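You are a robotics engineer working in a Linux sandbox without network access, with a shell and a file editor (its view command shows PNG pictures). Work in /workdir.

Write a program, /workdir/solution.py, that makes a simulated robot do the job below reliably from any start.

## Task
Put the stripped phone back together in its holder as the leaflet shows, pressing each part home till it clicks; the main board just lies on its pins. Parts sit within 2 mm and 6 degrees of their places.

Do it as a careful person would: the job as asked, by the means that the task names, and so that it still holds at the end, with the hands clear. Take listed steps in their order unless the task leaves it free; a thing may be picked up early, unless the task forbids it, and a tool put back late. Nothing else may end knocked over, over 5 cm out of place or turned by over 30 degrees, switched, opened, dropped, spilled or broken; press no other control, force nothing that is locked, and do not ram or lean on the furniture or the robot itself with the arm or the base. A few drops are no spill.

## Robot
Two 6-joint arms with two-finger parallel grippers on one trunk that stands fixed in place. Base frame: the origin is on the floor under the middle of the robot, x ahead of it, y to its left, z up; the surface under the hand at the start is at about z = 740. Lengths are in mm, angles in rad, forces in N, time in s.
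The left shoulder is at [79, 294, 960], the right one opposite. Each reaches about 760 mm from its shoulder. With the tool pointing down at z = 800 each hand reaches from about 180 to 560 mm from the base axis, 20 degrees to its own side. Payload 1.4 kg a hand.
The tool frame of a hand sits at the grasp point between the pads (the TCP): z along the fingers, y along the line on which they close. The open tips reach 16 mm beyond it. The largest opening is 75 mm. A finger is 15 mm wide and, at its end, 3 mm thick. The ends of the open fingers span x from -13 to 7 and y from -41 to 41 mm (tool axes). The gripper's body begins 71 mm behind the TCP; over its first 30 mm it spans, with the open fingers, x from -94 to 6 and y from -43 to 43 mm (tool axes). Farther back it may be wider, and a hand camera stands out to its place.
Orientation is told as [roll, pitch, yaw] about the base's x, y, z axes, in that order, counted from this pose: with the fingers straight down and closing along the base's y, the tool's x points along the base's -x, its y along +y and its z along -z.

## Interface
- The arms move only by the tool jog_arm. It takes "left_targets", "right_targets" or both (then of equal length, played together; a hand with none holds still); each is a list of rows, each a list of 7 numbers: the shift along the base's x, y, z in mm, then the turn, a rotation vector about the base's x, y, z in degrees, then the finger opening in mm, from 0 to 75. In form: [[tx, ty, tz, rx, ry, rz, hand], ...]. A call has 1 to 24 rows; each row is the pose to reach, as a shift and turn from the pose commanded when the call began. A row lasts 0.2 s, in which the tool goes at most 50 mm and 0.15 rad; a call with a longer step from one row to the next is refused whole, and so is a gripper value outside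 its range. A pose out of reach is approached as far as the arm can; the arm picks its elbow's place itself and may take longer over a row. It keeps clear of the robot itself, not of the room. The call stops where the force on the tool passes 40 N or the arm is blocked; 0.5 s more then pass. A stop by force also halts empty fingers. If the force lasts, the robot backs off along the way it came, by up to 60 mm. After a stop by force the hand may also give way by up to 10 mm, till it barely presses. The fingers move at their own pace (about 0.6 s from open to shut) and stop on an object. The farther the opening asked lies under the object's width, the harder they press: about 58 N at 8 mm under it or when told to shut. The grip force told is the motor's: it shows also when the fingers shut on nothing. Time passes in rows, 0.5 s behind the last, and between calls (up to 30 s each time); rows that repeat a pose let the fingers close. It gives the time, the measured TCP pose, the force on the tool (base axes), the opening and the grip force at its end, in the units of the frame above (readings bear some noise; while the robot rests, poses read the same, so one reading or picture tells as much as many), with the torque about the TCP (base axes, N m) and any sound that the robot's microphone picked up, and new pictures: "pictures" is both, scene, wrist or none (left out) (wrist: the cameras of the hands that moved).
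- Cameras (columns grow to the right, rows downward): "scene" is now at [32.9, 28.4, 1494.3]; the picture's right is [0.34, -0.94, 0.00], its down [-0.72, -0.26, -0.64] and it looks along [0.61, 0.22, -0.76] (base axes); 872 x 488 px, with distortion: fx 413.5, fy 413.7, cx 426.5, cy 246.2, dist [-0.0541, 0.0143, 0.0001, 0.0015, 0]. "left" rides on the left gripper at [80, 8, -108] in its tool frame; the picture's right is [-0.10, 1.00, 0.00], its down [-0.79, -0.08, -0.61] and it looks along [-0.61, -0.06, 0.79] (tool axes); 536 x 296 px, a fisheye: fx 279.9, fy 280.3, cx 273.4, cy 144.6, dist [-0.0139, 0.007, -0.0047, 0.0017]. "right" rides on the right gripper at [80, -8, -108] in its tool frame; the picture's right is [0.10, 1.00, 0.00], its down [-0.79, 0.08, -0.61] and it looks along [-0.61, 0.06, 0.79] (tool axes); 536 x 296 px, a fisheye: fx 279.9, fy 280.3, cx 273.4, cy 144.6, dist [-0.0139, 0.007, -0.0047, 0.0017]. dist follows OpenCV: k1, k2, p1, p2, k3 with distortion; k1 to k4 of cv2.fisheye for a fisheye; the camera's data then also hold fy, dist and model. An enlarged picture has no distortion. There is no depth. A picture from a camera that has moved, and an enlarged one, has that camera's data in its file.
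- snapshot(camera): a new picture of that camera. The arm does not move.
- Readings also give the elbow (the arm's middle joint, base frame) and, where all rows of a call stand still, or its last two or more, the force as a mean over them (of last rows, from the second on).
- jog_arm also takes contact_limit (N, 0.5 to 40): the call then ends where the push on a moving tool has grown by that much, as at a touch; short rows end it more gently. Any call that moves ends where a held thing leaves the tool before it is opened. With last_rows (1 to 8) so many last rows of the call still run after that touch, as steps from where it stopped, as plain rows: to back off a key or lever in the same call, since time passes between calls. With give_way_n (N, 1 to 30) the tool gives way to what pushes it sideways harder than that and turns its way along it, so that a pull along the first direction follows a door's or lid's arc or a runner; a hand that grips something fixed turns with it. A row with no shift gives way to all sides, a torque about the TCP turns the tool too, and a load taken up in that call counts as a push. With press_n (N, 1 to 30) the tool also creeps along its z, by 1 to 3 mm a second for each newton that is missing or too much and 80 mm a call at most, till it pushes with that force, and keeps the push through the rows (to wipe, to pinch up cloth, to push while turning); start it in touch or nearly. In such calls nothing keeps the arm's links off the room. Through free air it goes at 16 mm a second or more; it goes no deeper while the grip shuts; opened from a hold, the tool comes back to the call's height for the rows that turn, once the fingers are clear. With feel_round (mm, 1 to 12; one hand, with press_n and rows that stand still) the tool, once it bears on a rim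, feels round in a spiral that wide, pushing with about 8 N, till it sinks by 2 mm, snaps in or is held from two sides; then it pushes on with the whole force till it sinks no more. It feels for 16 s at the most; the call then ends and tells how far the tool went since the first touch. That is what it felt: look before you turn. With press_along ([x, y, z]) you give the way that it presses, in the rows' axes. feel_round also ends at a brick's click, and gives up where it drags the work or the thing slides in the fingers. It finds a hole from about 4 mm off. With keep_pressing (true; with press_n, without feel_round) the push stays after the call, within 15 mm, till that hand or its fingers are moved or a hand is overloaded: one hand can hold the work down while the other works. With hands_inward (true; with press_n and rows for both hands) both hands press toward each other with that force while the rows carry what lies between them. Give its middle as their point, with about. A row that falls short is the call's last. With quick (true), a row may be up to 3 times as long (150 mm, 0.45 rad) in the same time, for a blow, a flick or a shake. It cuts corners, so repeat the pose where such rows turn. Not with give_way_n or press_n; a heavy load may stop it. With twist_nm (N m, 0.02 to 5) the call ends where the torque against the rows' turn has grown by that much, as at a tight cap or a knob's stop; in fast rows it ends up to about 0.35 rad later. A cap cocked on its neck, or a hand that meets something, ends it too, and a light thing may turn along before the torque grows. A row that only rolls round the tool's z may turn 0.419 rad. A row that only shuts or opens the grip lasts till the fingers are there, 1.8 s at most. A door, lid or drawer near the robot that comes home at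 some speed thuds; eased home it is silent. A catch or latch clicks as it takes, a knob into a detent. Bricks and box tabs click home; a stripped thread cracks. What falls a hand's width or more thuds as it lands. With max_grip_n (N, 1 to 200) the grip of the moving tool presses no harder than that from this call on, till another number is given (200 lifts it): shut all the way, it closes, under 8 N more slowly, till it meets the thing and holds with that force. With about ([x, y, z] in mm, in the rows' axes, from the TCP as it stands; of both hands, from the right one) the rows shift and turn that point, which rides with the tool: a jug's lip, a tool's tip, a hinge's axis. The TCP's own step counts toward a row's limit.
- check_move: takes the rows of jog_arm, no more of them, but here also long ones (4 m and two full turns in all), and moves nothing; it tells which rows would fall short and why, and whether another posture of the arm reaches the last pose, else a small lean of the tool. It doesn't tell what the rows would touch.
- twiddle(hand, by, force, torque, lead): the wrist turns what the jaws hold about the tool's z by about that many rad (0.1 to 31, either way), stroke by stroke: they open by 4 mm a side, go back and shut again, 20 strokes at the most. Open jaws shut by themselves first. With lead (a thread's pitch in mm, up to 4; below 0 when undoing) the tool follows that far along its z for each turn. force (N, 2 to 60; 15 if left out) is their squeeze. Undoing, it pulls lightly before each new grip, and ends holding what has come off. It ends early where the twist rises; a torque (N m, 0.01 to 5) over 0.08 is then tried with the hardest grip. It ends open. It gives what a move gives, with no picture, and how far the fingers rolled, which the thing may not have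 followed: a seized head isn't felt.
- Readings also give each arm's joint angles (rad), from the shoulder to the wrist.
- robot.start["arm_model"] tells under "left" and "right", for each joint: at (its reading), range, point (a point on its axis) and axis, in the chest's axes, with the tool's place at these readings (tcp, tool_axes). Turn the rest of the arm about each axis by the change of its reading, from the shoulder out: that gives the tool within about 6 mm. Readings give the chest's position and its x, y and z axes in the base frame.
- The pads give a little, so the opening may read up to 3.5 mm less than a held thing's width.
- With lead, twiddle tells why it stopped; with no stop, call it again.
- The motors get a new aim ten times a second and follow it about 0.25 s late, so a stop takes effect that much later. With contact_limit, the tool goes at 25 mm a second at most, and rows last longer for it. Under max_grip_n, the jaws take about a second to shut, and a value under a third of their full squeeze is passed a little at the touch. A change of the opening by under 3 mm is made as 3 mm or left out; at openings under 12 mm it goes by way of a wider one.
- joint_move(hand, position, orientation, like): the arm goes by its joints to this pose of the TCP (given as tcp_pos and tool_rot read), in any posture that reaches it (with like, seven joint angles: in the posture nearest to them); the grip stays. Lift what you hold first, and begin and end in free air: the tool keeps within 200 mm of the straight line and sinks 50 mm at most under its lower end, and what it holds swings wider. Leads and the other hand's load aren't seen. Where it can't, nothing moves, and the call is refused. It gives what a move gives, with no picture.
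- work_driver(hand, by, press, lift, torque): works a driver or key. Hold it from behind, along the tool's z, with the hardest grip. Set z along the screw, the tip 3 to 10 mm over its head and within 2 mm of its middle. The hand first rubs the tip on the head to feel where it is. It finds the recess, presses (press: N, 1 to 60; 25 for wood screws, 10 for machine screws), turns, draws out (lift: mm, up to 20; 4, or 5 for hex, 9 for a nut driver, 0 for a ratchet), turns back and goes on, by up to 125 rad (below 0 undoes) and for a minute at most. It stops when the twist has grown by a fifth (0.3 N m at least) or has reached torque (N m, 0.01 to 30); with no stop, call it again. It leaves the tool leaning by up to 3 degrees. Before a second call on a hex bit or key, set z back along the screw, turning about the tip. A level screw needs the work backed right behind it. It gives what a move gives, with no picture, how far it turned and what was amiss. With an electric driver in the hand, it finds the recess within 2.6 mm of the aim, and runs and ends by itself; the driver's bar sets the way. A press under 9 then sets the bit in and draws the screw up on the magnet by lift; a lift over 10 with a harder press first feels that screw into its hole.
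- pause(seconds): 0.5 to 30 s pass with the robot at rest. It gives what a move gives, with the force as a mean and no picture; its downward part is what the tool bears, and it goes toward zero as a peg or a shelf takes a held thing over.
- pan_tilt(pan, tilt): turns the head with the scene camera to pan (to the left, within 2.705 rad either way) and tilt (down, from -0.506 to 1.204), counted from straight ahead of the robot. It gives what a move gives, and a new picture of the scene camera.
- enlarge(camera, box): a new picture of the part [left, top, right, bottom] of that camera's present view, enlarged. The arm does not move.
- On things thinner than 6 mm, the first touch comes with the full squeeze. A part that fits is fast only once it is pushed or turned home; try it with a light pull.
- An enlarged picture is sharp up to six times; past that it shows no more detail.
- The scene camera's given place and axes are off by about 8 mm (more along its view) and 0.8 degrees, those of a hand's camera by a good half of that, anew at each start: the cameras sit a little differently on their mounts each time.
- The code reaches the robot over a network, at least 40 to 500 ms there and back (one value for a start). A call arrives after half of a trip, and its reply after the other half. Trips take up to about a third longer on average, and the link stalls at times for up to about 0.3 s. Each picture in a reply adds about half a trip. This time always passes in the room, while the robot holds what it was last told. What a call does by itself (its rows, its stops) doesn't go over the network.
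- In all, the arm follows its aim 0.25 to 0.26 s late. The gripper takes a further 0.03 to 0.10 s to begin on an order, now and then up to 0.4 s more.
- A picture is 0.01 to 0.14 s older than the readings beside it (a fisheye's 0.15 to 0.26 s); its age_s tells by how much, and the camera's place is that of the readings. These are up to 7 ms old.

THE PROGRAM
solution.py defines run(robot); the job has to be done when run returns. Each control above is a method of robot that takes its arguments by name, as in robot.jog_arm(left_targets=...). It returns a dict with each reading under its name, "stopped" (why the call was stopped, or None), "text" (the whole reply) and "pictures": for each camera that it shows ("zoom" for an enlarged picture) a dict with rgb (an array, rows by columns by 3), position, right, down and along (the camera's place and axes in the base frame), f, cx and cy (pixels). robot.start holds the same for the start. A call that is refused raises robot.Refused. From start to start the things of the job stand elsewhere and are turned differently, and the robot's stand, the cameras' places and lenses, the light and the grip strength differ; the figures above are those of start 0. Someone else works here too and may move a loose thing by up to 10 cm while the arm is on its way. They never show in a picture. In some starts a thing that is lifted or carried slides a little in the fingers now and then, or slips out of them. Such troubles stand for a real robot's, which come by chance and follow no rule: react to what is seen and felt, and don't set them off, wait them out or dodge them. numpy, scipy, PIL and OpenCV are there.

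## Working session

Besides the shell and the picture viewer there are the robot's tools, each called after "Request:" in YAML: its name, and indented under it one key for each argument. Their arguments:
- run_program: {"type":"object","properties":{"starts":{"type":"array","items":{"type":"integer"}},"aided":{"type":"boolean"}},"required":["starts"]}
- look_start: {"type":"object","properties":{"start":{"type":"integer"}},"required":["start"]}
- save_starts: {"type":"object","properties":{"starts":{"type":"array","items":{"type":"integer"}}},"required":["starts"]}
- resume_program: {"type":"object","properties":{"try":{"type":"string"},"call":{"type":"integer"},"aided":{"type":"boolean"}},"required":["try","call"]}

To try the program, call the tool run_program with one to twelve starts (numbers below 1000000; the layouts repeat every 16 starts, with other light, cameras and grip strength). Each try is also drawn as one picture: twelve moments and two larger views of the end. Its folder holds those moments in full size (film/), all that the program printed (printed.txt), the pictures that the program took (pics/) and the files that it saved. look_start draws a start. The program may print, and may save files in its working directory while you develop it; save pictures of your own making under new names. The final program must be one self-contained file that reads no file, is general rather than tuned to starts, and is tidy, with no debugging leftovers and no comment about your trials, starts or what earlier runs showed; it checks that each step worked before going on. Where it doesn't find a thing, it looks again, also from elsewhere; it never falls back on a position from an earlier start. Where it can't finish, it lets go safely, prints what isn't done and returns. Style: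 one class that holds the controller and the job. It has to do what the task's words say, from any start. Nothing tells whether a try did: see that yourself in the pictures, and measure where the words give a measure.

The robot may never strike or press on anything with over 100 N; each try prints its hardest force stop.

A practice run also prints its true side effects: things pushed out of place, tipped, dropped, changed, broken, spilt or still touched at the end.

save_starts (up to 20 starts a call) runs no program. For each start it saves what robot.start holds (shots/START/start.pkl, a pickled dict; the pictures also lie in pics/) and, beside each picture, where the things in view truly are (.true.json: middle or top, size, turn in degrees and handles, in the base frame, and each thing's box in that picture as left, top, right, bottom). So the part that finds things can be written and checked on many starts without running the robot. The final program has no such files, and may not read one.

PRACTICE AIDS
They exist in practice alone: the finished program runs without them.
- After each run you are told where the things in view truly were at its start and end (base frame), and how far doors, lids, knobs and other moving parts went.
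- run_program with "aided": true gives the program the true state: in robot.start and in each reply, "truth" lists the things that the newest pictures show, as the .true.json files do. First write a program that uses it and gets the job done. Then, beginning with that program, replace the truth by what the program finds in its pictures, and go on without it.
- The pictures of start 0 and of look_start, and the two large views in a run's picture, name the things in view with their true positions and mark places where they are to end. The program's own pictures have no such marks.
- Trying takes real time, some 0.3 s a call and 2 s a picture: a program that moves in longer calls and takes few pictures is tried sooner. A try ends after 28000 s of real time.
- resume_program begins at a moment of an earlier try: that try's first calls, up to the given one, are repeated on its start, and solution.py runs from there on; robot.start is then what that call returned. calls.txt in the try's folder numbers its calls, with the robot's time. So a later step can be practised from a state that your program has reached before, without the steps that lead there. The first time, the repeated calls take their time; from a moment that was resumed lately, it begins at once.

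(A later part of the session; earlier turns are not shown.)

```bash
cd /workdir && sed -n 1,420p p4.py
```

```text
# ------------------------------------------------------------------------------------------ the job

SAFE = 38.0
HOVER = 16.0
PROUD = 1.5
PRESSES = (12, 16, 19)
PARKED = np.array([-0.3, 0.05, 1.8, 1.25, 1.57, -0.3])
WOBBLE = variances(0.7, 0.7, 0.7, 0.004, 0.004, 0.004)
STEPS_FOR_A_PART = 60


class Trouble(Exception):
    """A step has not worked."""


class PhoneAssembly:
    """Finds the parts, and puts them into the phone one by one.

    A Kalman filter holds the phone's place in the base frame and, for each arm, the offsets of its joints, of its
    camera, and what remains near its present posture. Every picture of a thing at a known height corrects it.
    """

    def __init__(self, robot):
        self.robot = robot
        self.reading = robot.start
        self.arms = [self.new_arm(name, 4 + 18 * k) for k, name in enumerate(("left", "right"))]
        self.frames = {name: np.array(picture["rgb"].shape[1::-1]) for name, picture in robot.start["pictures"].items()}
        self.pans = [0.0, 0.2, -0.2]
        self.state = np.zeros(40)
        self.spread = variances(12, 12, 12, 0.02, *np.repeat([0.035, 0.035, 0.8, 0.006, 0.7, 0.004] * 2, 3))
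        self.landmark = None
        self.head_error = np.eye(4)
        self.adrift = True
        self.jolted = True
        self.bench = []
        self.parts = dict(PARTS)
        self.places = {}
        self.vague = set()
        self.misses = []
        self.failures = []
        self.plan = None
        self.clicks = 0
        self.presses = 0
        self.popped = False
        self.done = []
        self.phone = HOLDER.model

    def new_arm(self, name, first):
        model, picture = self.reading["arm_model"][name], self.reading["pictures"][name]
        zero, (low, high) = np.array(model["at"])[JOINTS], np.array(model["range"])[JOINTS].T
        return Record(name=name, side=1 if name == "right" else -1, zero=zero,
                      low=low + [0.12, 0.12, 0.35, 0.12, 0.12, 0.12], high=high - 0.12,
                      axes=np.array(model["axis"])[JOINTS], points=np.array(model["point"])[JOINTS],
                      tool=axes_at(model["tool_axes"], model["tcp"]),
                      chest=axes_at(self.reading["chest axes"], self.reading["chest position"]),
                      lens=Record(f=picture["f"], centre=np.array([picture["cx"], picture["cy"]])),
                      mount=inv(tool_read(self.reading, name)) @ camera_of(picture),
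                      offsets=slice(first, first + 6), slack=slice(first + 6, first + 12),
                      local=slice(first + 12, first + 18),
                      command=zero, angles=zero, opening=min(75.0, self.reading[name + "_opening"]),
                      friction=FRICTION.copy(), calibrated=False, load=None)

    # -- the whole job

    def run(self):
        try:
            for name in PARTS:
                self.assemble(name)
        except Trouble as trouble:
            print(f"Given up: {trouble}. Not fitted: {', '.join(name for name in PARTS if name not in self.done)}.")
        else:
            print("The phone is back together.")
        finally:
            self.stand_clear()

    def assemble(self, name):
        """Take the step that the state of things calls for, till the part is home."""
        self.clicks, self.presses, self.misses, self.failures = 0, 0, [], []
        for step in itertools.count():
            if name in self.done and not self.popped:
                return
            if step == STEPS_FOR_A_PART:
                raise Trouble(f"the {name} does not go home")
            try:
                self.next_step(name)
            except (Trouble, LinAlgError) as trouble:
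                print(f"With the {name}: {trouble}.")

    def next_step(self, name):
        untried = [arm for arm in self.arms if not arm.calibrated]
        if self.jolted:
            self.anchor()
        elif self.adrift:
            self.survey()
        elif untried:
            self.calibrate(untried[0])
        elif self.plan and self.plan.arm.load:
            self.deliver(self.plan.arm)
        elif name in self.done:
            self.press_again(self.plan.arm)
        elif self.is_home(name):
            self.done.append(name)
            self.places.pop(name, None)
            self.phone = build(*self.phone.solids, *placed(PARTS[name].model.solids, PARTS[name].seat), shade=0)
        elif name not in self.places:
            self.find(name)
        elif name in self.vague:
            self.examine(name)
        elif self.worth_pressing(name):
            self.press_home(self.plan.arm, name)
        else:
            self.pick(name)

    def is_home(self, name):
        """Whether the part has clicked or, if it is one that does not, is seen to lie flat in its place."""
        if PARTS[name].clicks:
            return self.clicks > 0
        return self.in_guides(name) and self.astray(name, self.places[name])[1] < 1.2

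    def worth_pressing(self, name):
        return self.in_guides(name) and self.presses < 3

    def stand_clear(self):
        """Lay down what is still held, and take the hands away."""
        for arm in self.arms * 2:
            try:
                if arm.load:
                    self.set_aside(arm)
                self.park(arm)
            except Trouble as trouble:
                print(f"In standing clear: {trouble}.")

    # -- where things are

    def tool(self, arm, angles=None, change=0):
        state = self.state + change
        angles = arm.angles if angles is None else angles
        flange = forward(arm, angles + state[arm.offsets])[0]
        return inv(pose(*state[:4])) @ flange @ motion(state[arm.slack] + state[arm.local])

    def camera(self, arm, change=0):
        return self.tool(arm, change=change) @ arm.mount

    def offset(self, arm, held, goal):
        return twist_of(inv(goal) @ self.tool(arm) @ held)

    def angles_for(self, arm, tool):
        flange = pose(*self.state[:4]) @ tool @ inv(motion(self.state[arm.slack] + self.state[arm.local]))
        angles = backward(arm, flange)
        return None if angles is None else angles - self.state[arm.offsets]

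    def nearest(self, arm, tool, room=0.13):
        """The angles for that pose, drawn toward the shoulder as far as is needed to reach it."""
        inward = (apply(inv(pose(*self.state[:4])) @ arm.chest, arm.points[0]) - tool[:3, 3]) * [1, 1, 0]
        for share in np.arange(0, 0.4, 0.02):
            angles = self.angles_for(arm, pose(*inward * share) @ tool)
            if leeway(arm, angles) > room:
                return angles
        raise Trouble("the place is out of reach")

    def width(self, arm):
        return self.reading[arm.name + "_opening"]

    def lowest(self, arm, angles):
        """The height of the lowest point of the hand and of what it holds."""
        points = hand_points(self.width(arm))
        if arm.load:
            points = np.vstack([points, self.corners(arm.load.name, arm.load.place)])
        return apply(self.tool(arm, angles), points)[:, 2].min()

    def raised(self, arm, angles, height):
        """These angles with the shoulder raised till nothing is under that height."""
        for _ in range(3):
            angles = angles - SHOULDER * max(0, height - self.lowest(arm, angles)) / 540
        return angles

    def corners(self, name, place, margin=0):
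        size = self.parts[name].size
        return apply(place, prism(rect(0, 0, *size[:2] + 2 * margin), 0, size[2]))

    def things(self, but=None):
        """The holder with what is fitted, and the loose parts, as (model, pose) pairs."""
        parts = [(self.parts[name].model, place) for name, place in self.places.items() if name != but]
        return [(self.phone, np.eye(4))] + parts

    def clearance(self, points, but=None):
        return min(gap(model, apply(inv(place), points)) for model, place in self.things(but) + self.bench)

    def ground(self, name, place, item=None, margin=-2):
        """The height of the highest thing under a part at that place."""
        above = apply(levelled(place, 100), footprint(item or PARTS[name], margin))
        return 100 - min(trace(model, apply(inv(there), above), np.tile(-there[2, :3], (len(above), 1)))[0].min()
                         for model, there in self.things(name) + self.bench)

    def astray(self, name, place):
        """How far the corners of a part at that place are from their seat: sideways, and in height."""
        seat = PARTS[name].seat
        if PARTS[name].turns != 1:
            pitch = 2 * np.pi / (PARTS[name].turns or 360)
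            seat = seat @ pose(yaw=pitch * np.rint(yaw_of(place) / pitch))
        errors = np.abs(self.corners(name, place) - self.corners(name, seat))[:4]
        return errors[:, :2].max(), errors[:, 2].max()

    def in_guides(self, name):
        if name not in self.places or name in self.vague or self.parts[name].tilt:
            return False
        item, place = PARTS[name], self.places[name]
        aside, above = self.astray(name, place)
        return aside < 1.7 and above < item.mouth + 2.5 and (tilt_of(place) < 0.16 or not item.clicks)

    def settled(self, arm, name, place):
        """That pose, drawn along the line of sight toward the height at which a part stands in its guides, if it
        fits them better there: a picture tells the distance of a small part least well."""
        item, ray = PARTS[name], place[:3, 3] - self.camera(arm)[:3, 3]
        doubt = item.clicks * 40 / item.size.max() / norm(ray)
        slide = ray * np.clip((item.seat[2, 3] + PROUD - place[2, 3]) / ray[2], -doubt, doubt)
        return min((pose(*share * slide) @ place for share in (0, 0.5, 1)), key=lambda there: self.astray(name, there))

    def room_for(self, name, tool, width, least, most):
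        """How much wider than a part the fingers may open at that pose, between these limits."""
        needed = min(0.3, self.clearance(apply(tool, hand_points(width)), name) - 0.3)
        for spare in np.arange(least, most + 4):
            if self.clearance(apply(tool, hand_points(width + spare)), name) < needed:
                break
        return max(least, spare - 3)

    # -- moving

    def play(self, arm, path, opening=None, **options):
        """Command these joint angles, one set to a row, with rows between where they lie far apart."""
        arm.opening = arm.opening if opening is None else float(np.clip(opening, 0, 75))
        path = list(np.clip(path, arm.low - 0.06, arm.high + 0.06))
        path = [angles for start, end in zip([arm.command, *path], path)
                for angles in self.steps(arm, start, end, 3 if options.get("quick") else 1)]
        for first in range(0, len(path), 24):
            start, stretch = forward(arm, arm.command)[0], path[first:first + 24]
            rows = [[*shift_and_turn(start, forward(arm, angles)[0]) * np.repeat([1, 180 / np.pi], 3), arm.opening]
                    for angles in stretch]
            self.order("jog_arm", **{arm.name + "_targets": np.array(rows).tolist()}, **options)
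            arm.command = stretch[-1]
            halted = self.reading["stopped"] or "out of reach" in self.reading["text"]
            if halted:
                self.jolted = True
                for each in self.arms:
                    each.command = each.angles
            if arm.load and self.width(arm) < arm.load.width - 4:
                self.lose(arm.load.name, self.tool(arm) @ arm.load.place)
                arm.load = None
                raise Trouble("it has slipped out of the fingers")
            if halted:
                raise Trouble(f"the {arm.name} arm was stopped")

    def anchor(self):
        """Lift the hands free and command the poses that they have: after a stop it is not known from where
        the rows count."""
        self.jolted = False
        for arm in self.arms:
            self.lift(arm, HOVER)
            arm.command, arm.friction = arm.angles, FRICTION.copy()
            self.order("joint_move", hand=arm.name, position=self.reading[arm.name + "_tcp_pos"],
                       orientation=self.reading[arm.name + "_tool_rot"], like=self.reading[arm.name + "_joint angles"])

    def order(self, control, **arguments):
        try:
            self.take(getattr(self.robot, control)(**arguments))
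        except self.robot.Refused as refusal:
            raise Trouble(f"a move was refused ({refusal})") from refusal

    def take(self, reading):
        """Take in new readings; what was learned about a posture fades as the arm leaves it."""
        self.reading = reading
        heard = str(reading.get("heard"))
        clicks = self.clicks + heard.count("snap") - heard.count("pop")
        self.clicks, self.popped = max(clicks, 0), self.popped or clicks < 0
        for arm in self.arms:
            angles = backward(arm, tool_read(reading, arm.name), self.joints(arm))
            angles = self.joints(arm) if angles is None else angles
            kept = np.exp(-norm(angles - arm.angles) / 0.3)
            self.state[arm.local] *= kept
            self.spread[arm.local] *= kept
            self.spread[:, arm.local] *= kept
            self.spread[arm.local, arm.local] += (1 - kept ** 2) * WOBBLE
            arm.angles = angles

    def joints(self, arm):
        return np.array(self.reading[arm.name + "_joint angles"])[JOINTS]

    def steps(self, arm, start, end, pace=1):
        move = shift_and_turn(forward(arm, start)[0], forward(arm, end)[0])
        size = max(norm(move[:3]) / 40, norm(move[3:]) / 0.125, np.abs(end - start).max() / 0.125)
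        return ramp(start, end, int(size / pace) + 1)

    def move(self, arm, *corners, opening=None):
        """Go through these sets of angles, and in the end as much farther as friction holds the joints back."""
        corners = [arm.command, *corners]
        path = [angles for start, end in zip(corners, corners[1:]) if norm(end - start) > 1e-3
                for angles in self.steps(arm, start, end)]
        goal, way = corners[-1], np.zeros(6)
        for angles in [arm.angles, *path]:
            way = np.where(np.abs(goal - angles) > 0.012, np.sign(goal - angles), way)
        beyond = goal + SLIDING_SHARE * way * arm.friction[(way > 0).astype(int), np.arange(6)]
        self.play(arm, path + [beyond] * 2 + [goal], opening)

    def travel(self, arm, goal, opening=None):
        """Go to these angles over everything on the mat, with the other arm out of the way."""
        for other in self.arms:
            if other is not arm and goal is not PARKED:
                self.park(other)
        way = [arm.command, *self.steps(arm, arm.command, goal)]
        if self.bench:
            way = [self.raised(arm, angles, SAFE) for angles in way]
        self.move(arm, *way, goal, opening=opening)

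    def park(self, arm):
        if norm(arm.command - PARKED) > 0.01:
            self.travel(arm, PARKED)

    def lift(self, arm, height):
        """Raise the shoulder till the hand and its load are really that high."""
        for more in (10, 18, 26):
            if self.lowest(arm, arm.angles) < height:
                self.move(arm, self.raised(arm, arm.angles, height + more))

    def strained(self, arm):
        return np.abs((arm.command - arm.angles) / FRICTION.mean(0)).max() > 0.15

    def relax(self, arm):
        """Take the strain off the joints, so that their play rests in its middle."""
        if self.strained(arm):
            self.play(arm, [arm.angles])

    def nudge(self, arm, step):
        """Turn joints by small steps with a pulse that just overcomes their friction, and learn how great that is."""
        rest, before, way = arm.angles, self.joints(arm), np.sign(step)
        kind = (way > 0).astype(int), np.arange(6)
        self.play(arm, [rest + way * arm.friction[kind] + step / PULSE_SHARE, rest], quick=True)
        gone = (self.joints(arm) - before) * way
        short = np.where(gone < 0.0015, np.abs(step) + 0.001, np.abs(step) - gone) * np.abs(way)
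        arm.friction[kind] = np.clip(arm.friction[kind] + 0.8 * np.clip(short, -0.007, 0.007),
                                     0.5 * FRICTION[kind], 2 * FRICTION[kind])

    def line_up(self, arm, held, goal, weights, tolerance, above=0.0):
        """Nudge a pose in the hand to a goal, or so far above it that lowering the shoulder takes it there.
        The weights say what each part of the error counts. It ends where no nudge promises to gain the tolerance."""
        known = arm.friction.copy()
        for attempt in range(24):
            error, slope = slopes(lambda change: twist_of(inv(goal) @ self.tool(arm, arm.angles + change) @ held), 6)
            mix = np.eye(6)
            if above:
                mix[:, 2] -= slope[:, 1] / slope[2, 1] * (np.arange(6) != 2)
            mix *= np.array(weights)[:, None]
            error, slope = mix @ error - [0, 0, weights[2] * above, 0, 0, 0], mix @ slope
            left, step = min(self.corrections(arm, error, slope), key=lambda option: option[0])
            if error @ error - left > (tolerance * (1 + attempt / 6)) ** 2:
                if np.abs(step).max() > 0.03:
                    self.move(arm, arm.angles + step * np.where(SHOULDER & (step > 0), 0.6, 1))
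                else:
                    self.nudge(arm, step * np.where(SHOULDER & (step > 0), 0.8, 1))
            elif norm(error) > 2.5 + tolerance:
                break
            elif self.strained(arm):
                self.relax(arm)
            else:
                # So many nudges mean an obstacle, which tells nothing about the friction.
                arm.friction = known if attempt > 12 else arm.friction
                return
        self.jolted = True
        raise Trouble("the hand does not line up")

    def corrections(self, arm, error, slope):
        """For each choice of joints: the squared error to be expected after their best step, and that step."""
        least, most = np.minimum(arm.low - arm.angles, 0), np.maximum(arm.high - arm.angles, 0)
        for chosen in map(np.array, itertools.product([False, True], repeat=6)):
            step, free = np.zeros(6), chosen.copy()
            for _ in range(2):
                share = slope[:, free]
                rest = error + slope @ (step * ~free)
                step[free] = -solve(share.T @ share + 60 * np.eye(free.sum()), share.T @ rest)
                free &= (least < step) & (step < most)
                step = np.clip(step, least, most)
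            yield norm(error + slope @ step) ** 2 + 0.4 * norm(slope * SCATTER * chosen) ** 2, step

    def hover(self, arm, tool, height, opening=None):
        """Come to rest over a pose of the tool, with only the shoulder raised."""
        self.travel(arm, self.raised(arm, self.nearest(arm, tool, 0), height), opening)

    def touch_down(self, arm, held, goal, shake=True):
        """Lower the shoulder alone till the hand bears lightly, and shake the friction out of the wrist."""
        aim = arm.angles + SHOULDER * (arm.friction[1, 1] + 0.006 + self.offset(arm, held, goal)[2] / 500)
        ways = [[1, 0, 0, 1, 1, 1], [-1, 0, 0, 1, -1, -1], [1, 0, 0, -1, 1, -1], [-1, 0, 0, -1, -1, 1]]
        shaking = list(aim + arm.friction.mean(0) * [0.8, 0, 0, 1, 1, 1] * ways) if shake else []
        self.play(arm, ramp(arm.angles, aim, 5) + [aim] * 2 + shaking + [aim])
        self.unsettle(arm)

    def unsettle(self, arm):
        """A push bends the arm by more than its readings tell, and may shift the holder."""
        self.spread[arm.local, arm.local] += 2 * WOBBLE
        self.spread[:4, :4] += variances(0.4, 0.4, 0, 0.003)

    def set_fingers(self, arm, opening):
        self.play(arm, [arm.command] * 3, opening)

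    # -- looking

    def enlarge(self, camera, middle, width, height):
        limit = self.frames[camera]
        size = np.minimum([width, height], limit)
        corner = np.clip(middle - size / 2, 0, limit - size)
        reply = self.robot.enlarge(camera=camera, box=[int(value) for value in (*corner, *corner + size)])
        return view_of(reply["pictures"]["zoom"])

    def look(self, arm, points, widest=200):
        """An enlarged picture of these points from a hand's camera."""
        self.relax(arm)
        seen = apply(inv(self.camera(arm)), points)
        aside = norm(seen[:, :2], axis=1, keepdims=True)
        spots = seen[:, :2] / aside * np.arctan2(aside, seen[:, 2:]) * arm.lens.f + arm.lens.centre
        size = np.clip(np.ptp(spots, axis=0).max(), 90, widest)
```

```bash
cd /workdir && sed -n 420,964p p4.py | head -290
```

```text
        size = np.clip(np.ptp(spots, axis=0).max(), 90, widest)
        return self.enlarge(arm.name, (spots.min(0) + spots.max(0)) / 2, size, size)

    def scene_of(self, arm, but=None):
        """What a hand's camera sees besides a part, or without a name besides the holder, in that camera's axes."""
        back = inv(self.camera(arm))
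        tool = back @ self.tool(arm)
        things = self.things(but) + self.bench if but else self.things()[1:]
        scene = [(model, back @ place) for model, place in things]
        if arm.load and arm.load.name != but:
            scene.append((self.parts[arm.load.name].model, tool @ arm.load.place))
        return scene + hand_scene(tool, self.width(arm))

    def match(self, view, model, others, guess, *priors):
        """Fit a model; a later, wider prior counts where it fits clearly better."""
        best = Record(share=-1, count=1)
        for prior in priors:
            if best.share < 0.85:
                result = fit(view, lambda place: outline(view, model, place, others), guess, prior)
                if result.share > best.share + 0.1 and result.share * result.count >= best.share * best.count:
                    best = result
        return best

    def observe(self, arm, view, name, place, *owns, needed=0.6):
        """Fit a part, or without a name the holder, near a place that is known to within one of its own covariances.
        Corrects the filter, and gives the pose in the phone's axes; None if it is not there."""
        def mismatch(change, seen):
            return twist_of(inv(seen) @ inv(self.camera(arm, change)) @ place)

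        guess = inv(self.camera(arm)) @ place
        slope = slopes(lambda change: mismatch(change, guess), 40)[1]
        priors = [slope @ self.spread @ slope.T + own for own in owns]
        model = self.parts[name].model if name else self.phone
        result = self.match(view, model, self.scene_of(arm, name), guess, *priors)
        if result.share < needed:
            return None
        gain = self.spread @ slope.T @ inv(result.prior)
        change = np.zeros(40)
        for _ in range(4):
            change = gain @ (slope @ change - mismatch(change, result.place))
        self.state = self.state + change
        self.spread = self.spread - gain @ (result.prior - result.spread) @ gain.T
        return self.camera(arm) @ result.place

    def observe_holder(self, arm, view):
        for looseness in (0, 1):
            self.spread[:4, :4] += looseness * variances(2.5, 2.5, 0, 0.02)
            if self.observe(arm, view, None, np.eye(4), 1e-6 * np.eye(6), needed=0.5) is not None:
                return
        self.adrift = True
        raise Trouble("the holder is not where it was")

    def overview(self):
        """A picture of the mat from the head, with the holder's pose in it."""
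        for arm in self.arms:
            self.park(arm)
        self.order("pan_tilt", pan=self.pans[0], tilt=0.97)
        view = view_of(self.reading["pictures"]["scene"])
        holder = search(view, HOLDER, inv(view.given) @ pose(500, 0, 740 - MAT), (220, 320))[0][1]
        view = self.close_up(holder, 640)
        result = self.match(view, self.phone, [], holder, variances(4, 4, 14, 0.015, 0.015, 0.06))
        if result.share < 0.55:
            self.pans.append(self.pans.pop(0))
            raise Trouble("the holder is not to be seen")
        return view, result.place

    def close_up(self, place, width):
        """An enlarged picture from the head, about that wide at a pose in its camera's axes."""
        view = view_of(self.reading["pictures"]["scene"])
        return self.enlarge("scene", project(view, place[:3, 3]), *np.array([1, 0.56]) * width * view.f / place[2, 3])

    def sharpened(self, view, holder):
        return mosaic(view, [self.close_up(holder @ pose(x, 0, STAND), 380) for x in (-135, 135)])

    def survey(self):
        """Find the holder with the scene camera: the first time with all parts, later to follow where it went."""
        view, holder = self.overview()
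        self.landmark = pose(*(view.given @ holder)[:3, 3], yaw_of(view.given @ holder))
        if not self.bench:
            self.state[:4] = *self.landmark[:3, 3], yaw_of(self.landmark)
            self.take_stock(self.sharpened(view, holder), holder)
        shift = levelled(inv(pose(*self.state[:4])) @ self.head_error @ self.landmark, 0)
        if norm(twist_of(shift) * [1, 1, 0, 0, 0, 80]) > 4:
            moved = pose(*self.state[:4]) @ shift
            self.state[:4] = *moved[:3, 3], yaw_of(moved)
            self.spread[:4, :4] += variances(2, 2, 0, 0.015)
            self.bench = [(model, inv(shift) @ place) for model, place in self.bench]
            self.places = {name: place if self.in_guides(name) else inv(shift) @ place
                           for name, place in self.places.items()}
        self.adrift = False
        return view, holder

    def take_stock(self, view, holder):
        """Find the parts, the plainest to see first: the cover lies on the mat, the others on small stands."""
        self.bench = [(BENCH, np.eye(4))]
        levels = {name: MAT if name == "back cover" else STAND for name in PARTS}
        options = [(score, name, inv(holder) @ place) for name, item in PARTS.items()
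                   for score, place in search(view, item, holder @ pose(z=levels[name]), (290, 150), count=8)]
        for _, name, place in sorted(options, key=lambda option: -option[0]):
            if name not in self.places and self.ground(name, place) < MAT + 1:
                self.places[name] = place
                if levels[name] == STAND:
                    stand = prism(rect(0, 0, *0.8 * PARTS[name].size[:2]), MAT - STAND, 0)
                    self.bench.append((build((stand, "mat"), shade=0), place))

    def lose(self, name, place):
        """A part is gone from that place."""
        self.places.pop(name, None)
        self.misses.append(place)

    def find(self, name):
        """Seek a part all over the bench, and note the likeliest place: near where it was, and not yet tried."""
        view, holder = self.survey()
        view = self.sharpened(view, holder)
        scene = [(model, holder @ place) for model, place in self.things() + self.bench[:1]]
        options = [(0.45, PARTS[name], levelled(last, self.ground(name, last))) for last in self.misses[:1]]
        for item in (item for item in POSTURES[name] if item.size[2] < 5 * item.size[:2].min()):
            for score, place in search(view, item, holder @ pose(z=STAND), (310, 170), count=4 if item.tilt else 10):
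                place = self.rested(name, item, inv(holder) @ place, inv(holder))
                way = apart(place, self.misses[0]) if self.misses else 0
                score += 0.6 * evidence(view, item.model, holder @ place, scene) - way / 1500
                options.append((score - 0.15 * bool(item.tilt), item, place))
        tries = [sum(apart(place, miss) < 10 for miss in self.misses[1:]) for _, _, place in options]
        best = np.argmax([option[0] - 0.25 * tried for option, tried in zip(options, tries)])
        _, self.parts[name], self.places[name] = options[best]
        self.vague.add(name)
        if any(tries):
            self.pans.append(self.pans.pop(0))

    def rested(self, name, item, place, camera):
        """That pose, moved along the line of sight from above till it lies flat on something."""
        ray = (place[:3, 3] - camera[:3, 3]) / (place[2, 3] - camera[2, 3])
        for z in np.arange(10, MAT - 8, -2):
            ground = self.ground(name, pose(*ray * (z - place[2, 3])) @ place, item)
            if ground > z - 1:
                break
        z = min(ground, z + 2)
        return levelled(pose(*ray * (z - place[2, 3])) @ place, z)

    def examine(self, name):
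        """Look closely at a part whose place is only roughly known, from where a hand's camera sees it best."""
        place = self.places[name]
        top = self.corners(name, place)[:, 2].max()
        over = levelled(place, top + 28 - self.parts[name].size[2])
        way = self.best_way(name, self.grasps(name), over, over)
        if way.total == np.inf:
            self.lose(name, place)
            raise Trouble("it is out of reach")
        self.failures.append((way.arm, way.start @ way.tool))
        self.hover(way.arm, way.start @ way.tool @ pose(x=-10), top + 24, 75)
        self.places[name] = self.spot(way.arm, name)
        self.failures.pop()

    def spot(self, arm, name):
        """Measure where a part lies with a hand's camera; if it is not just where it was thought, seek it nearby."""
        item, place = self.parts[name], self.places[name]
        if name not in self.vague:
            turn, tilted = 0.04 if item.turns else 1e-3, tilt_of(place) > 0.03
            own = variances(2, 2, 1, 0.05, 0.05, turn) if tilted else variances(2, 2, 0.2, 0.004, 0.004, turn)
            found = self.observe(arm, self.look(arm, self.corners(name, place, 8)), name, place, own, needed=0.76)
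            if found is not None:
                return found
        view, results = self.look(arm, self.corners(name, place, 30)), []
        for aslant in (False, True):
            results += [self.likeliest(arm, view, name, posture, aslant) for posture in POSTURES[name]]
            best = max(results, key=lambda result: result.rank + 0.05 * (result.item is item))
            if best.share > 0.88 and best.worth > 1:
                break
        self.vague.discard(name)
        if best.worth < max(0.55, 0.8 - 0.07 * len(self.misses)):
            self.lose(name, place)
            raise Trouble("it is not where it was")
        real = best.place @ best.item.frame
        item = self.parts[name] = min(POSTURES[name], key=lambda posture: tilt_of(real @ inv(posture.frame)))
        found = real @ inv(item.frame)
        flat = self.rested(name, item, found, self.camera(arm))
        return flat if tilt_of(found) < 0.07 and abs(flat[2, 3] - found[2, 3]) < 3 else found

    def likeliest(self, arm, view, name, item, aslant):
        """The best fit of a part in one posture near where it is thought to be, flat on what is under it or aslant.
        Of fits that are worth the same, the one with more edges ranks higher: marks, or the rim of a hollow."""
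        scene, camera, place = self.scene_of(arm, name), self.camera(arm), self.places[name]

        def tried(guess):
            seen = inv(camera) @ (guess if aslant else self.rested(name, item, guess, camera))
            result = self.match(view, item.model, scene, seen, loosely(item, seen, aslant))
            explained = max(-0.1, evidence(view, item.model, result.place, scene))
            worth = result.share * min(1, result.count / 45) + 0.5 * explained
            if aslant:
                unsupported = abs(self.clearance(apply(camera @ result.place, footprint(item)), name))
                worth -= 0.15 + 0.03 * max(0, unsupported - 2)
            return Record(item=item, place=camera @ result.place, share=result.share, worth=worth,
                          rank=worth + 0.3 * np.log(1 + result.share * result.count))

        level = levelled(place, place[2, 3] if aslant else self.ground(name, place, item))
        guesses = [camera @ guess for _, guess in search(view, item, inv(camera) @ level, (35, 35), count=3)]
        results = [tried(guess) for guess in guesses + [place] * (item is self.parts[name])]
        best = max(results, key=lambda result: result.worth)
        if best.share < 0.88:
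            top = pose(z=item.size[2])
            turns = [(0, 0, 1.57), (0, 0, 3.14), (0, 0, -1.57), (0.5, 0, 0), (-0.5, 0, 0), (0, 0.5, 0), (0, -0.5, 0)]
            results += [tried(best.place @ top @ motion([0, 0, 0, *turn]) @ inv(top)) for turn in turns[:3 + 4 * aslant]]
        return max(results, key=lambda result: result.worth)

    def seen_in_hand(self, arm, view):
        load = arm.load
        result = self.match(view, PARTS[load.name].model, self.scene_of(arm, load.name), inv(arm.mount) @ load.taken,
                            load.spread, load.spread + load.slide)
        if result.share < 0.4:
            raise Trouble("it is not clear how it sits in the fingers")
        return arm.mount @ result.place

    def check_load(self, arm, view):
        """Measure how the part sits in the fingers; if it seems to have slid, look again before another background."""
        load, place = arm.load, self.seen_in_hand(arm, view)
        if differ(load.place, place, load.spread):
            self.lift(arm, self.lowest(arm, arm.angles) + 3)
            view = self.look(arm, self.corners(load.name, self.tool(arm) @ place, 10))
            first, place = place, self.seen_in_hand(arm, view)
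            if differ(load.place, place, load.spread):
                if differ(first, place, load.spread):
                    raise Trouble("it is not clear how it sits in the fingers")
                load.taken = place
        load.place = place

    def look_over(self, arm, name):
        """Look at a part's seat, and at the part if it is in the fingers."""
        points = self.corners(name, PARTS[name].seat, 20)
        if arm.load:
            points = np.vstack([points, self.corners(name, self.tool(arm) @ arm.load.place, 3)])
        view = self.look(arm, points, 230)
        self.observe_holder(arm, view)
        if arm.load:
            self.check_load(arm, view)
        return view

    def inspect(self, arm, name):
        """See how a part lies at its seat."""
        self.vague.add(name)
        self.play(arm, [arm.angles], max(arm.opening, 60))
        view, place = self.look_over(arm, name), self.places[name]
        own = variances(0.8, 0.8, 1.2, 0.05, 0.05, 0.035 if PARTS[name].turns else 1e-3)
        found = self.observe(arm, view, name, levelled(place, PARTS[name].seat[2, 3] + 1), own, 7 * own, needed=0.5)
        if found is None:
            raise Trouble("it is not to be seen in its seat")
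        self.vague.remove(name)
        self.places[name] = self.settled(arm, name, found)

    def calibrate(self, arm):
        """Find how the hand's camera sits from the fingers, and the joints' offsets from views of the holder."""
        self.travel(arm, self.nearest(arm, fingers_at((arm.side * 170, -85, 50), arm.side * -1.0, -0.4, 0)), 66)
        view = self.look(arm, apply(self.tool(arm), [[6, -48, 20], [6, 48, 20], [-40, 0, -22]]))
        result = fit(view, lambda place: finger_outline(view, self.width(arm), place), inv(arm.mount),
                     carried(variances(4, 4, 6, 0.008, 0.008, 0.008), arm.mount))
        if result.share < 0.8:
            raise Trouble("the fingers are not to be seen")
        arm.mount = inv(result.place)
        for number, (y, z, turn, lean) in enumerate([(-35, 60, -1.2, -0.5), (-35, 45, 0.4, 0.3), (10, 30, 0, 0.55)]):
            self.travel(arm, self.nearest(arm, fingers_at((0, y, z), arm.side * turn, lean, 0)), 75)
            view = self.look(arm, stack(rect(0, 0, 70, 150), 0))
            if number == 0:
                holder = self.camera(arm) @ search(view, HOLDER, inv(self.camera(arm)), (50, 50), 0.14)[0][1]
                self.absorb(arm, inv(holder) @ self.tool(arm))
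            self.observe_holder(arm, view)
        self.head_error = pose(*self.state[:4]) @ inv(self.landmark)
        arm.calibrated = True

    def absorb(self, arm, tool):
        """Move the state, without making it surer, so that the tool has about that pose."""
        for _ in range(3):
            error, slope = slopes(lambda change: twist_of(inv(tool) @ self.tool(arm, change=change)), 40)
            own = variances(1, 1, 10, 0.05, 0.05, 0.05)
            self.state = self.state - self.spread @ slope.T @ solve(slope @ self.spread @ slope.T + own, error)

    # -- planning

    def grasps(self, name, shift=0.0):
        """The ways to hold a part, the best first: a hand that leans back a little sees and grips best.
        One that lies face down is taken near the end that rises as the hand leans over the other way."""
        item, found = self.parts[name], []
        leans = np.radians(range(-42, 45, 12) if item.tilt else range(-34, 45, 4))
        for lean, arm, turn in itertools.product(leans, self.arms, np.radians(range(0, 360, 90 if item.turns else 15))):
            width, length = item.size[1::-1] if abs(np.sin(turn)) > 0.5 else item.size[:2]
            back = np.sign(lean) * np.clip(length / 2 - 6, 0, 20) * (item.tilt > 2) if item.tilt else item.back
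            frame = pose(z=item.size[2], yaw=turn) @ pose(y=shift * length - back)
            if width < 66 and abs(shift * length - back) < length / 2 - 3:
                found.append(Record(arm=arm, turn=turn, lean=lean, width=width, frame=frame, landing=None,
                                    tool=frame @ fingers_at((0, 0, 0), 0, lean, item.grip),
                                    cost=1.3 * abs(lean + 0.25) - 0.3 + 3 * abs(shift)))
        return sorted(found, key=lambda grasp: grasp.cost)
```

```bash
cd /workdir && sed -n 710,964p p4.py
```

```text
    def strain(self, name, grasp, place, spare=3.5):
        """What it costs, with the part at that place, to be near the end of the arm's reach, near other things,
        and near where the hand has failed before."""
        tool = place @ grasp.tool
        room = leeway(grasp.arm, self.angles_for(grasp.arm, tool))
        if room < 0.02:
            return np.inf
        points = apply(tool, hand_points(grasp.width + spare))
        if place[2, 3] < MAT + 1:
            # Beside a thin part the fingertips simply come to rest on the mat.
            points[:, 2] += np.clip(place[2, 3] + 0.8 - points[:, 2].min(), 0, 2.5)
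        clear = self.clearance(points, name)
        failed = sum(arm is grasp.arm and norm(twist_of(inv(tool) @ there) * np.repeat([1, 100], 3)) < 30
                     for arm, there in self.failures)
        return 250 * max(0, 0.14 - room) ** 2 + 2.5 * max(0, 0.8 - clear) + 0.5 * failed

    def best_way(self, name, grasps, start, goal):
        """The cheapest plan to take the part from a place to a goal."""
        item, best = self.parts[name], Record(total=np.inf)
        turns = item.turns or 12
        for grasp in grasps:
            if grasp.cost >= best.total:
                break
            cost = grasp.cost + self.strain(name, grasp, goal @ pose(z=item.mouth / 2))
            for number in sorted(range(turns), key=lambda number: min(number, turns - number)):
                place = start @ pose(yaw=2 * np.pi * number / turns)
                total = cost + 0.8 * bool(number and not item.turns)
                total += self.strain(name, grasp, place, 6) if total < best.total else np.inf
                if total < best.total:
                    best = Record(**vars(grasp), start=place, goal=goal, total=total)
        return best

    def ways_over(self, name, grasps, stops):
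        """Single grasps, each with a goal, that tip a part toward its right side over a free place: so far that it
        falls on that side or, if it is thick and lies face down, first onto an edge. The wrist stays over the mat
        or before it."""
        item, real, mat = self.parts[name], PARTS[name], inv(self.bench[0][1])
        for grasp, side in itertools.product(grasps, range(4)):
            stands = item.tilt > 2 and real.size[1 - side % 2] < 5 * real.size[2]
            turn = tipped(real, side, np.pi / 2 if stands else 1.26 if item.tilt > 2 else 0.5)
            tool = turn @ inv(item.frame) @ grasp.tool
            drop = max(0, 4 - apply(tool, hand_points(grasp.width + 10))[:, 2].min())
            for stop in stops if drop < (12 if stands else 45) else ():
                goal, wrist = stop @ pose(z=drop) @ turn @ inv(item.frame), apply(mat @ stop @ tool, [0, 0, -200])
                if abs(wrist[0]) < 270 and wrist[1] < 90 and self.strain(name, grasp, goal, 10) < 0.1:
                    edge = POSTURES[name][2 + side]
                    landing = (edge, stop @ turn @ inv(edge.frame)) if stands else (real, stop)
                    yield [Record(**vars(grasp) | dict(cost=grasp.cost + drop / 20, landing=landing))], goal
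                    break

    def make_plan(self, name):
        """How to take a part to its seat or turn it over, or else to a free place on the mat where it lies better."""
        item, start, grasps = self.parts[name], self.places[name], self.grasps(name)
        stops, ways = self.free_places(name, start), [(grasps, item.seat)]
        if item.tilt:
            # The hands can lean farthest at the near corners of the mat.
            corners = sorted((self.bench[0][1] @ pose(x, -70) for x in (-160, 160)), key=lambda at: apart(at, start))
            stops = [stop for corner in corners for stop in self.free_places(name, corner)]
            ways = list(self.ways_over(name, grasps, stops))

        def onward(place):
            return min((self.best_way(name, some, place, goal) for some, goal in ways),
                       key=lambda plan: plan.total, default=Record(total=np.inf))

        best = onward(start)
        if best.total < (3 if item.tilt else 1.6):
            return best
        least, taking = best.total, []
        for shift in (0, 0.28, -0.28):
            taking += [grasp for grasp in self.grasps(name, shift) if self.strain(name, grasp, start, 6) < 4]
        taking.sort(key=lambda grasp: grasp.cost)
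        ways = [([grasp for grasp in some if self.strain(name, grasp, goal @ pose(z=item.mouth / 2)) < 4], goal)
                for some, goal in ways]
        for stop in stops:
            first = self.best_way(name, taking, start, stop)
            total = 0.5 + max(first.total, 0) + abs(yaw_of(stop)) / 4
            if total < least:
                total += np.clip(onward(stop).total, 0, 6 + 3 * abs(yaw_of(stop)))
            if total < least:
                least, best = total, first
        if least == np.inf:
            self.lose(name, start)
            raise Trouble("it is out of reach")
        return best

    def outdated(self, name, plan):
        """Whether the part lies too differently from what a plan took for granted."""
        place = self.places[name]
        return (np.abs(self.corners(name, place) - self.corners(name, plan.start)).max() > 12
                or self.strain(name, plan, place, 6) > self.strain(name, plan, plan.start, 6) + 4)

    def free_places(self, name, near):
        """For each way round, the two free places for a part on the mat that lie nearest to a pose."""
        mat = self.bench[0][1]
        spots = [mat @ pose(x, y, MAT) for x in range(-220, 221, 20) for y in range(-80, 61, 20)]
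        spots = sorted((spot for spot in spots if abs(spot[0, 3]) > 70), key=lambda spot: apart(spot, near))
        for yaw in np.radians(np.arange(-180, 180, 20)):
            turned = (pose(*spot[:3, 3], yaw) for spot in spots[:40])
            yield from itertools.islice((place for place in turned if self.ground(name, place, margin=7) < MAT + 1), 2)

    # -- the steps

    def pick(self, name):
        plan = self.plan = self.make_plan(name)
        arm, item, place = plan.arm, self.parts[name], plan.start
        spare = min(self.room_for(name, place @ plan.tool, plan.width, 6, 26), 75 - plan.width)
        self.places[name] = place
        self.failures.append((arm, place @ plan.tool))
        self.hover(arm, place @ plan.tool, self.corners(name, place)[:, 2].max() + 14, plan.width + spare)
        place = self.places[name] = self.spot(arm, name)
        if self.parts[name] is not item or self.worth_pressing(name) or self.outdated(name, plan):
            return
        held, goal = inv(plan.tool) @ plan.frame, place @ plan.frame
        across = 0.4 if spare > 12 else 0.7
        self.line_up(arm, held, goal, [across, 0.5, 0.05, 12, 10, 10], 0.9, above=12)
        grounded = self.clearance(apply(pose(z=-1) @ place @ plan.tool, hand_points(self.width(arm))), name) < 0
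        if spare < 16 or grounded:
            self.line_up(arm, held, goal, [across, 0.5, 0.4, 10, 10, 10], 0.7, above=item.grip + 3)
        if grounded:
            self.touch_down(arm, held, goal, shake=False)
            self.relax(arm)
        else:
            self.line_up(arm, held, goal, [across, 0.5, 0.9, 10, 10, 10], 0.5)
        self.close_on(arm, name)
        taken = held @ inv(motion(self.offset(arm, held, goal) * [0, 1, 1, 1, 0, 0])) @ inv(plan.frame)
        spread = variances(0.25, 0.6, 0.6, 0.04, 0.02, 0.01 if item.turns else 1e-3)
        slide = variances(0.3, 2.5, 2, 0.25, 0.13, 0.03 if item.turns else 1e-3)
        arm.load = Record(name=name, taken=taken, place=taken, width=self.width(arm), origin=self.places.pop(name),
                          spread=carried(spread, plan.frame), slide=carried(slide, plan.frame), goal=plan.goal, tries=0)
        self.presses, self.misses, self.failures = 0, [], []

    def close_on(self, arm, name):
        """Halt the fingers just short of the part before they shut: met at speed, it would tip."""
        for opening in (self.plan.width + 3.8, self.plan.width + 0.8, 0):
            self.play(arm, [arm.command] * 3, opening, max_grip_n=22)
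        if not -2.5 < self.width(arm) - self.plan.width < 1.5:
            self.set_fingers(arm, max(self.width(arm), self.plan.width) + 6)
            self.lift(arm, self.corners(name, self.places[name])[:, 2].max() + 5)
            raise Trouble("the fingers did not take it squarely")

    def deliver(self, arm):
        """Take the part to its goal; if that fails again and again, lay it down to take it anew."""
        load = arm.load
        load.tries += 1
        if load.tries > 2:
            self.set_aside(arm)
        elif load.goal is not PARTS[load.name].seat:
            self.set_down(arm, load.goal, self.plan.landing)
        else:
            self.insert(arm, load.name)
            self.release(arm, load.goal, 14)
            if not self.clicks:
                self.inspect(arm, load.name)

    def set_aside(self, arm):
        """Lay the part on the mat near where it was taken, best turned as it belongs."""
        load = arm.load
        self.set_down(arm, min(self.free_places(load.name, load.origin), default=load.origin,
                               key=lambda place: self.strain(load.name, self.plan, place, 8) + abs(yaw_of(place))))

    def set_down(self, arm, place, landing=None):
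        """Lay the part at a place; if it is tipped there, landing is its posture and pose once it has been let go."""
        name, level, ground = arm.load.name, pose(*place[:3, 3]), (landing[1] if landing else place)[2, 3]
        held = axes_at((inv(self.plan.tool) @ inv(place))[:3, :3].T, arm.load.place[:3, 3])
        self.hover(arm, level @ inv(held), ground + HOVER)
        with suppress(Trouble):
            self.line_up(arm, held, level, [0.4, 0.4, 0.1, 15, 15, 5], 1.0, above=6)
            if self.corners(name, place)[:, 2].min() > ground + 3:
                self.line_up(arm, held, level, [0.2, 0.2, 0.4, 25, 25, 5], 0.8)
            else:
                self.touch_down(arm, held, level, shake=False)
        if arm.load:
            self.relax(arm)
            self.release(arm, place, 50)
            self.parts[name], self.places[name] = landing or (self.parts[name], levelled(self.places[name], ground))

    def insert(self, arm, name):
        """Line the part up over its seat and lower it, till it is seen to stand in its guides."""
        item = PARTS[name]
        mouth, reach = item.seat @ pose(z=item.mouth), item.size[:2] / 2
        weights = [1, 1, 0.12, max(reach[1], 14), reach[0], norm(reach) if item.turns else 2]
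        self.hover(arm, mouth @ self.plan.tool, item.seat[2, 3] + HOVER)
        self.look_over(arm, name)
        self.line_up(arm, arm.load.place, mouth, weights, 0.7, above=6)
        for allowed in (1.0, 1.2, 1.5, 1.9):
            self.look_over(arm, name)
            self.line_up(arm, arm.load.place, mouth, weights, 0.25, above=5)
            self.touch_down(arm, arm.load.place, item.seat)
            self.look_over(arm, name)
            place = self.settled(arm, name, self.tool(arm) @ arm.load.place)
            centred = self.astray(name, place)[0] < allowed * max(1, item.mouth / 2.7)
            if self.clicks or centred and place[2, 3] < mouth[2, 3] + 2.2:
                return
            self.lift(arm, mouth[2, 3] + 2)
        raise Trouble("it does not find its guides")

    def release(self, arm, goal, widest):
        """Let go and rise from where the hand stood: a finger that opens against a wall pushes the hand aside
        and stays beside the part."""
        name, place, rest = arm.load.name, self.tool(arm) @ arm.load.place, arm.angles
        self.places[name], arm.load = place, None
        self.vague.add(name)
        spare = self.room_for(name, pose(z=PROUD) @ goal @ self.plan.tool, self.width(arm), 4.2, widest)
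        self.set_fingers(arm, self.width(arm) + spare)
        height = self.corners(name, place)[:, 2].max() + 5
        self.move(arm, self.raised(arm, rest, height + 10))
        self.lift(arm, height)
        self.unsettle(arm)

    def press_home(self, arm, name):
        """Press the part till it clicks; one that does not click is only touched, to make it settle."""
        self.presses += 1
        self.vague.add(name)
        self.press(arm, name, PRESSES if PARTS[name].clicks else (4,))
        if not self.clicks and self.presses < 3:
            self.inspect(arm, name)

    def press_again(self, arm):
        """A fitted part has popped out of its seat: press them again, the nearest first, till one clicks."""
        self.clicks = 0
        for name in sorted(self.done, key=lambda name: apart(PARTS[name].seat, PARTS[self.done[-1]].seat)):
            if PARTS[name].clicks and not self.clicks:
                self.press(arm, name, PRESSES[:2])
        self.popped = False
        if not self.clicks:
            raise Trouble("a part was heard to pop, but none clicks again")

    def press(self, arm, name, forces):
        """Press on the part's top with the fingertips, which lean forward so that they bear on nothing else."""
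        item = PARTS[name]
        top = item.seat @ pose(z=item.size[2] + 1)
        tools = [fingers_at((0, 0, 0), turn, lean, 0.01) for turn in (self.plan.turn, 0)
                 for lean in np.arange(np.clip(self.plan.lean, 0.07, 0.6), 0.85, 0.07)]
        held = inv(max(tools, key=lambda tool: min(0.05, leeway(arm, self.angles_for(arm, top @ tool)))))
        offset = self.offset(arm, held, top)
        if norm(offset[:2]) > 20 or norm(offset[3:]) > 0.17:
            self.hover(arm, top @ inv(held), top[2, 3] + 12, 60)
            self.look_over(arm, name)
        self.set_fingers(arm, 12 if item.size.max() >= 18 else 4)
        self.line_up(arm, held, top, [1, 1, 0.1, 5, 5, 2], 0.7, above=7)
        self.touch_down(arm, held, top, shake=False)
        if norm(self.offset(arm, held, top)[:2]) < 0.3 * item.size[:2].min():
            self.push(arm, held, forces)
        self.lift(arm, top[2, 3] + 5)

    def push(self, arm, held, forces):
        """Bear on a pose in the hand harder and harder, till something clicks."""
        rest, (tool, jacobian) = arm.command, forward(arm, arm.angles)
        give = jacobian.T @ np.r_[0, 0, -1, np.cross(tool[:3, :3] @ held[:3, 3], [0, 0, -1])] / STIFFNESS
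        for force in forces:
            if not self.clicks:
                self.play(arm, ramp(arm.command, rest + force * give, 3) + [rest + force * give] * 2)
        self.play(arm, ramp(arm.command, rest, 2) + [arm.angles])
        self.unsettle(arm)
```

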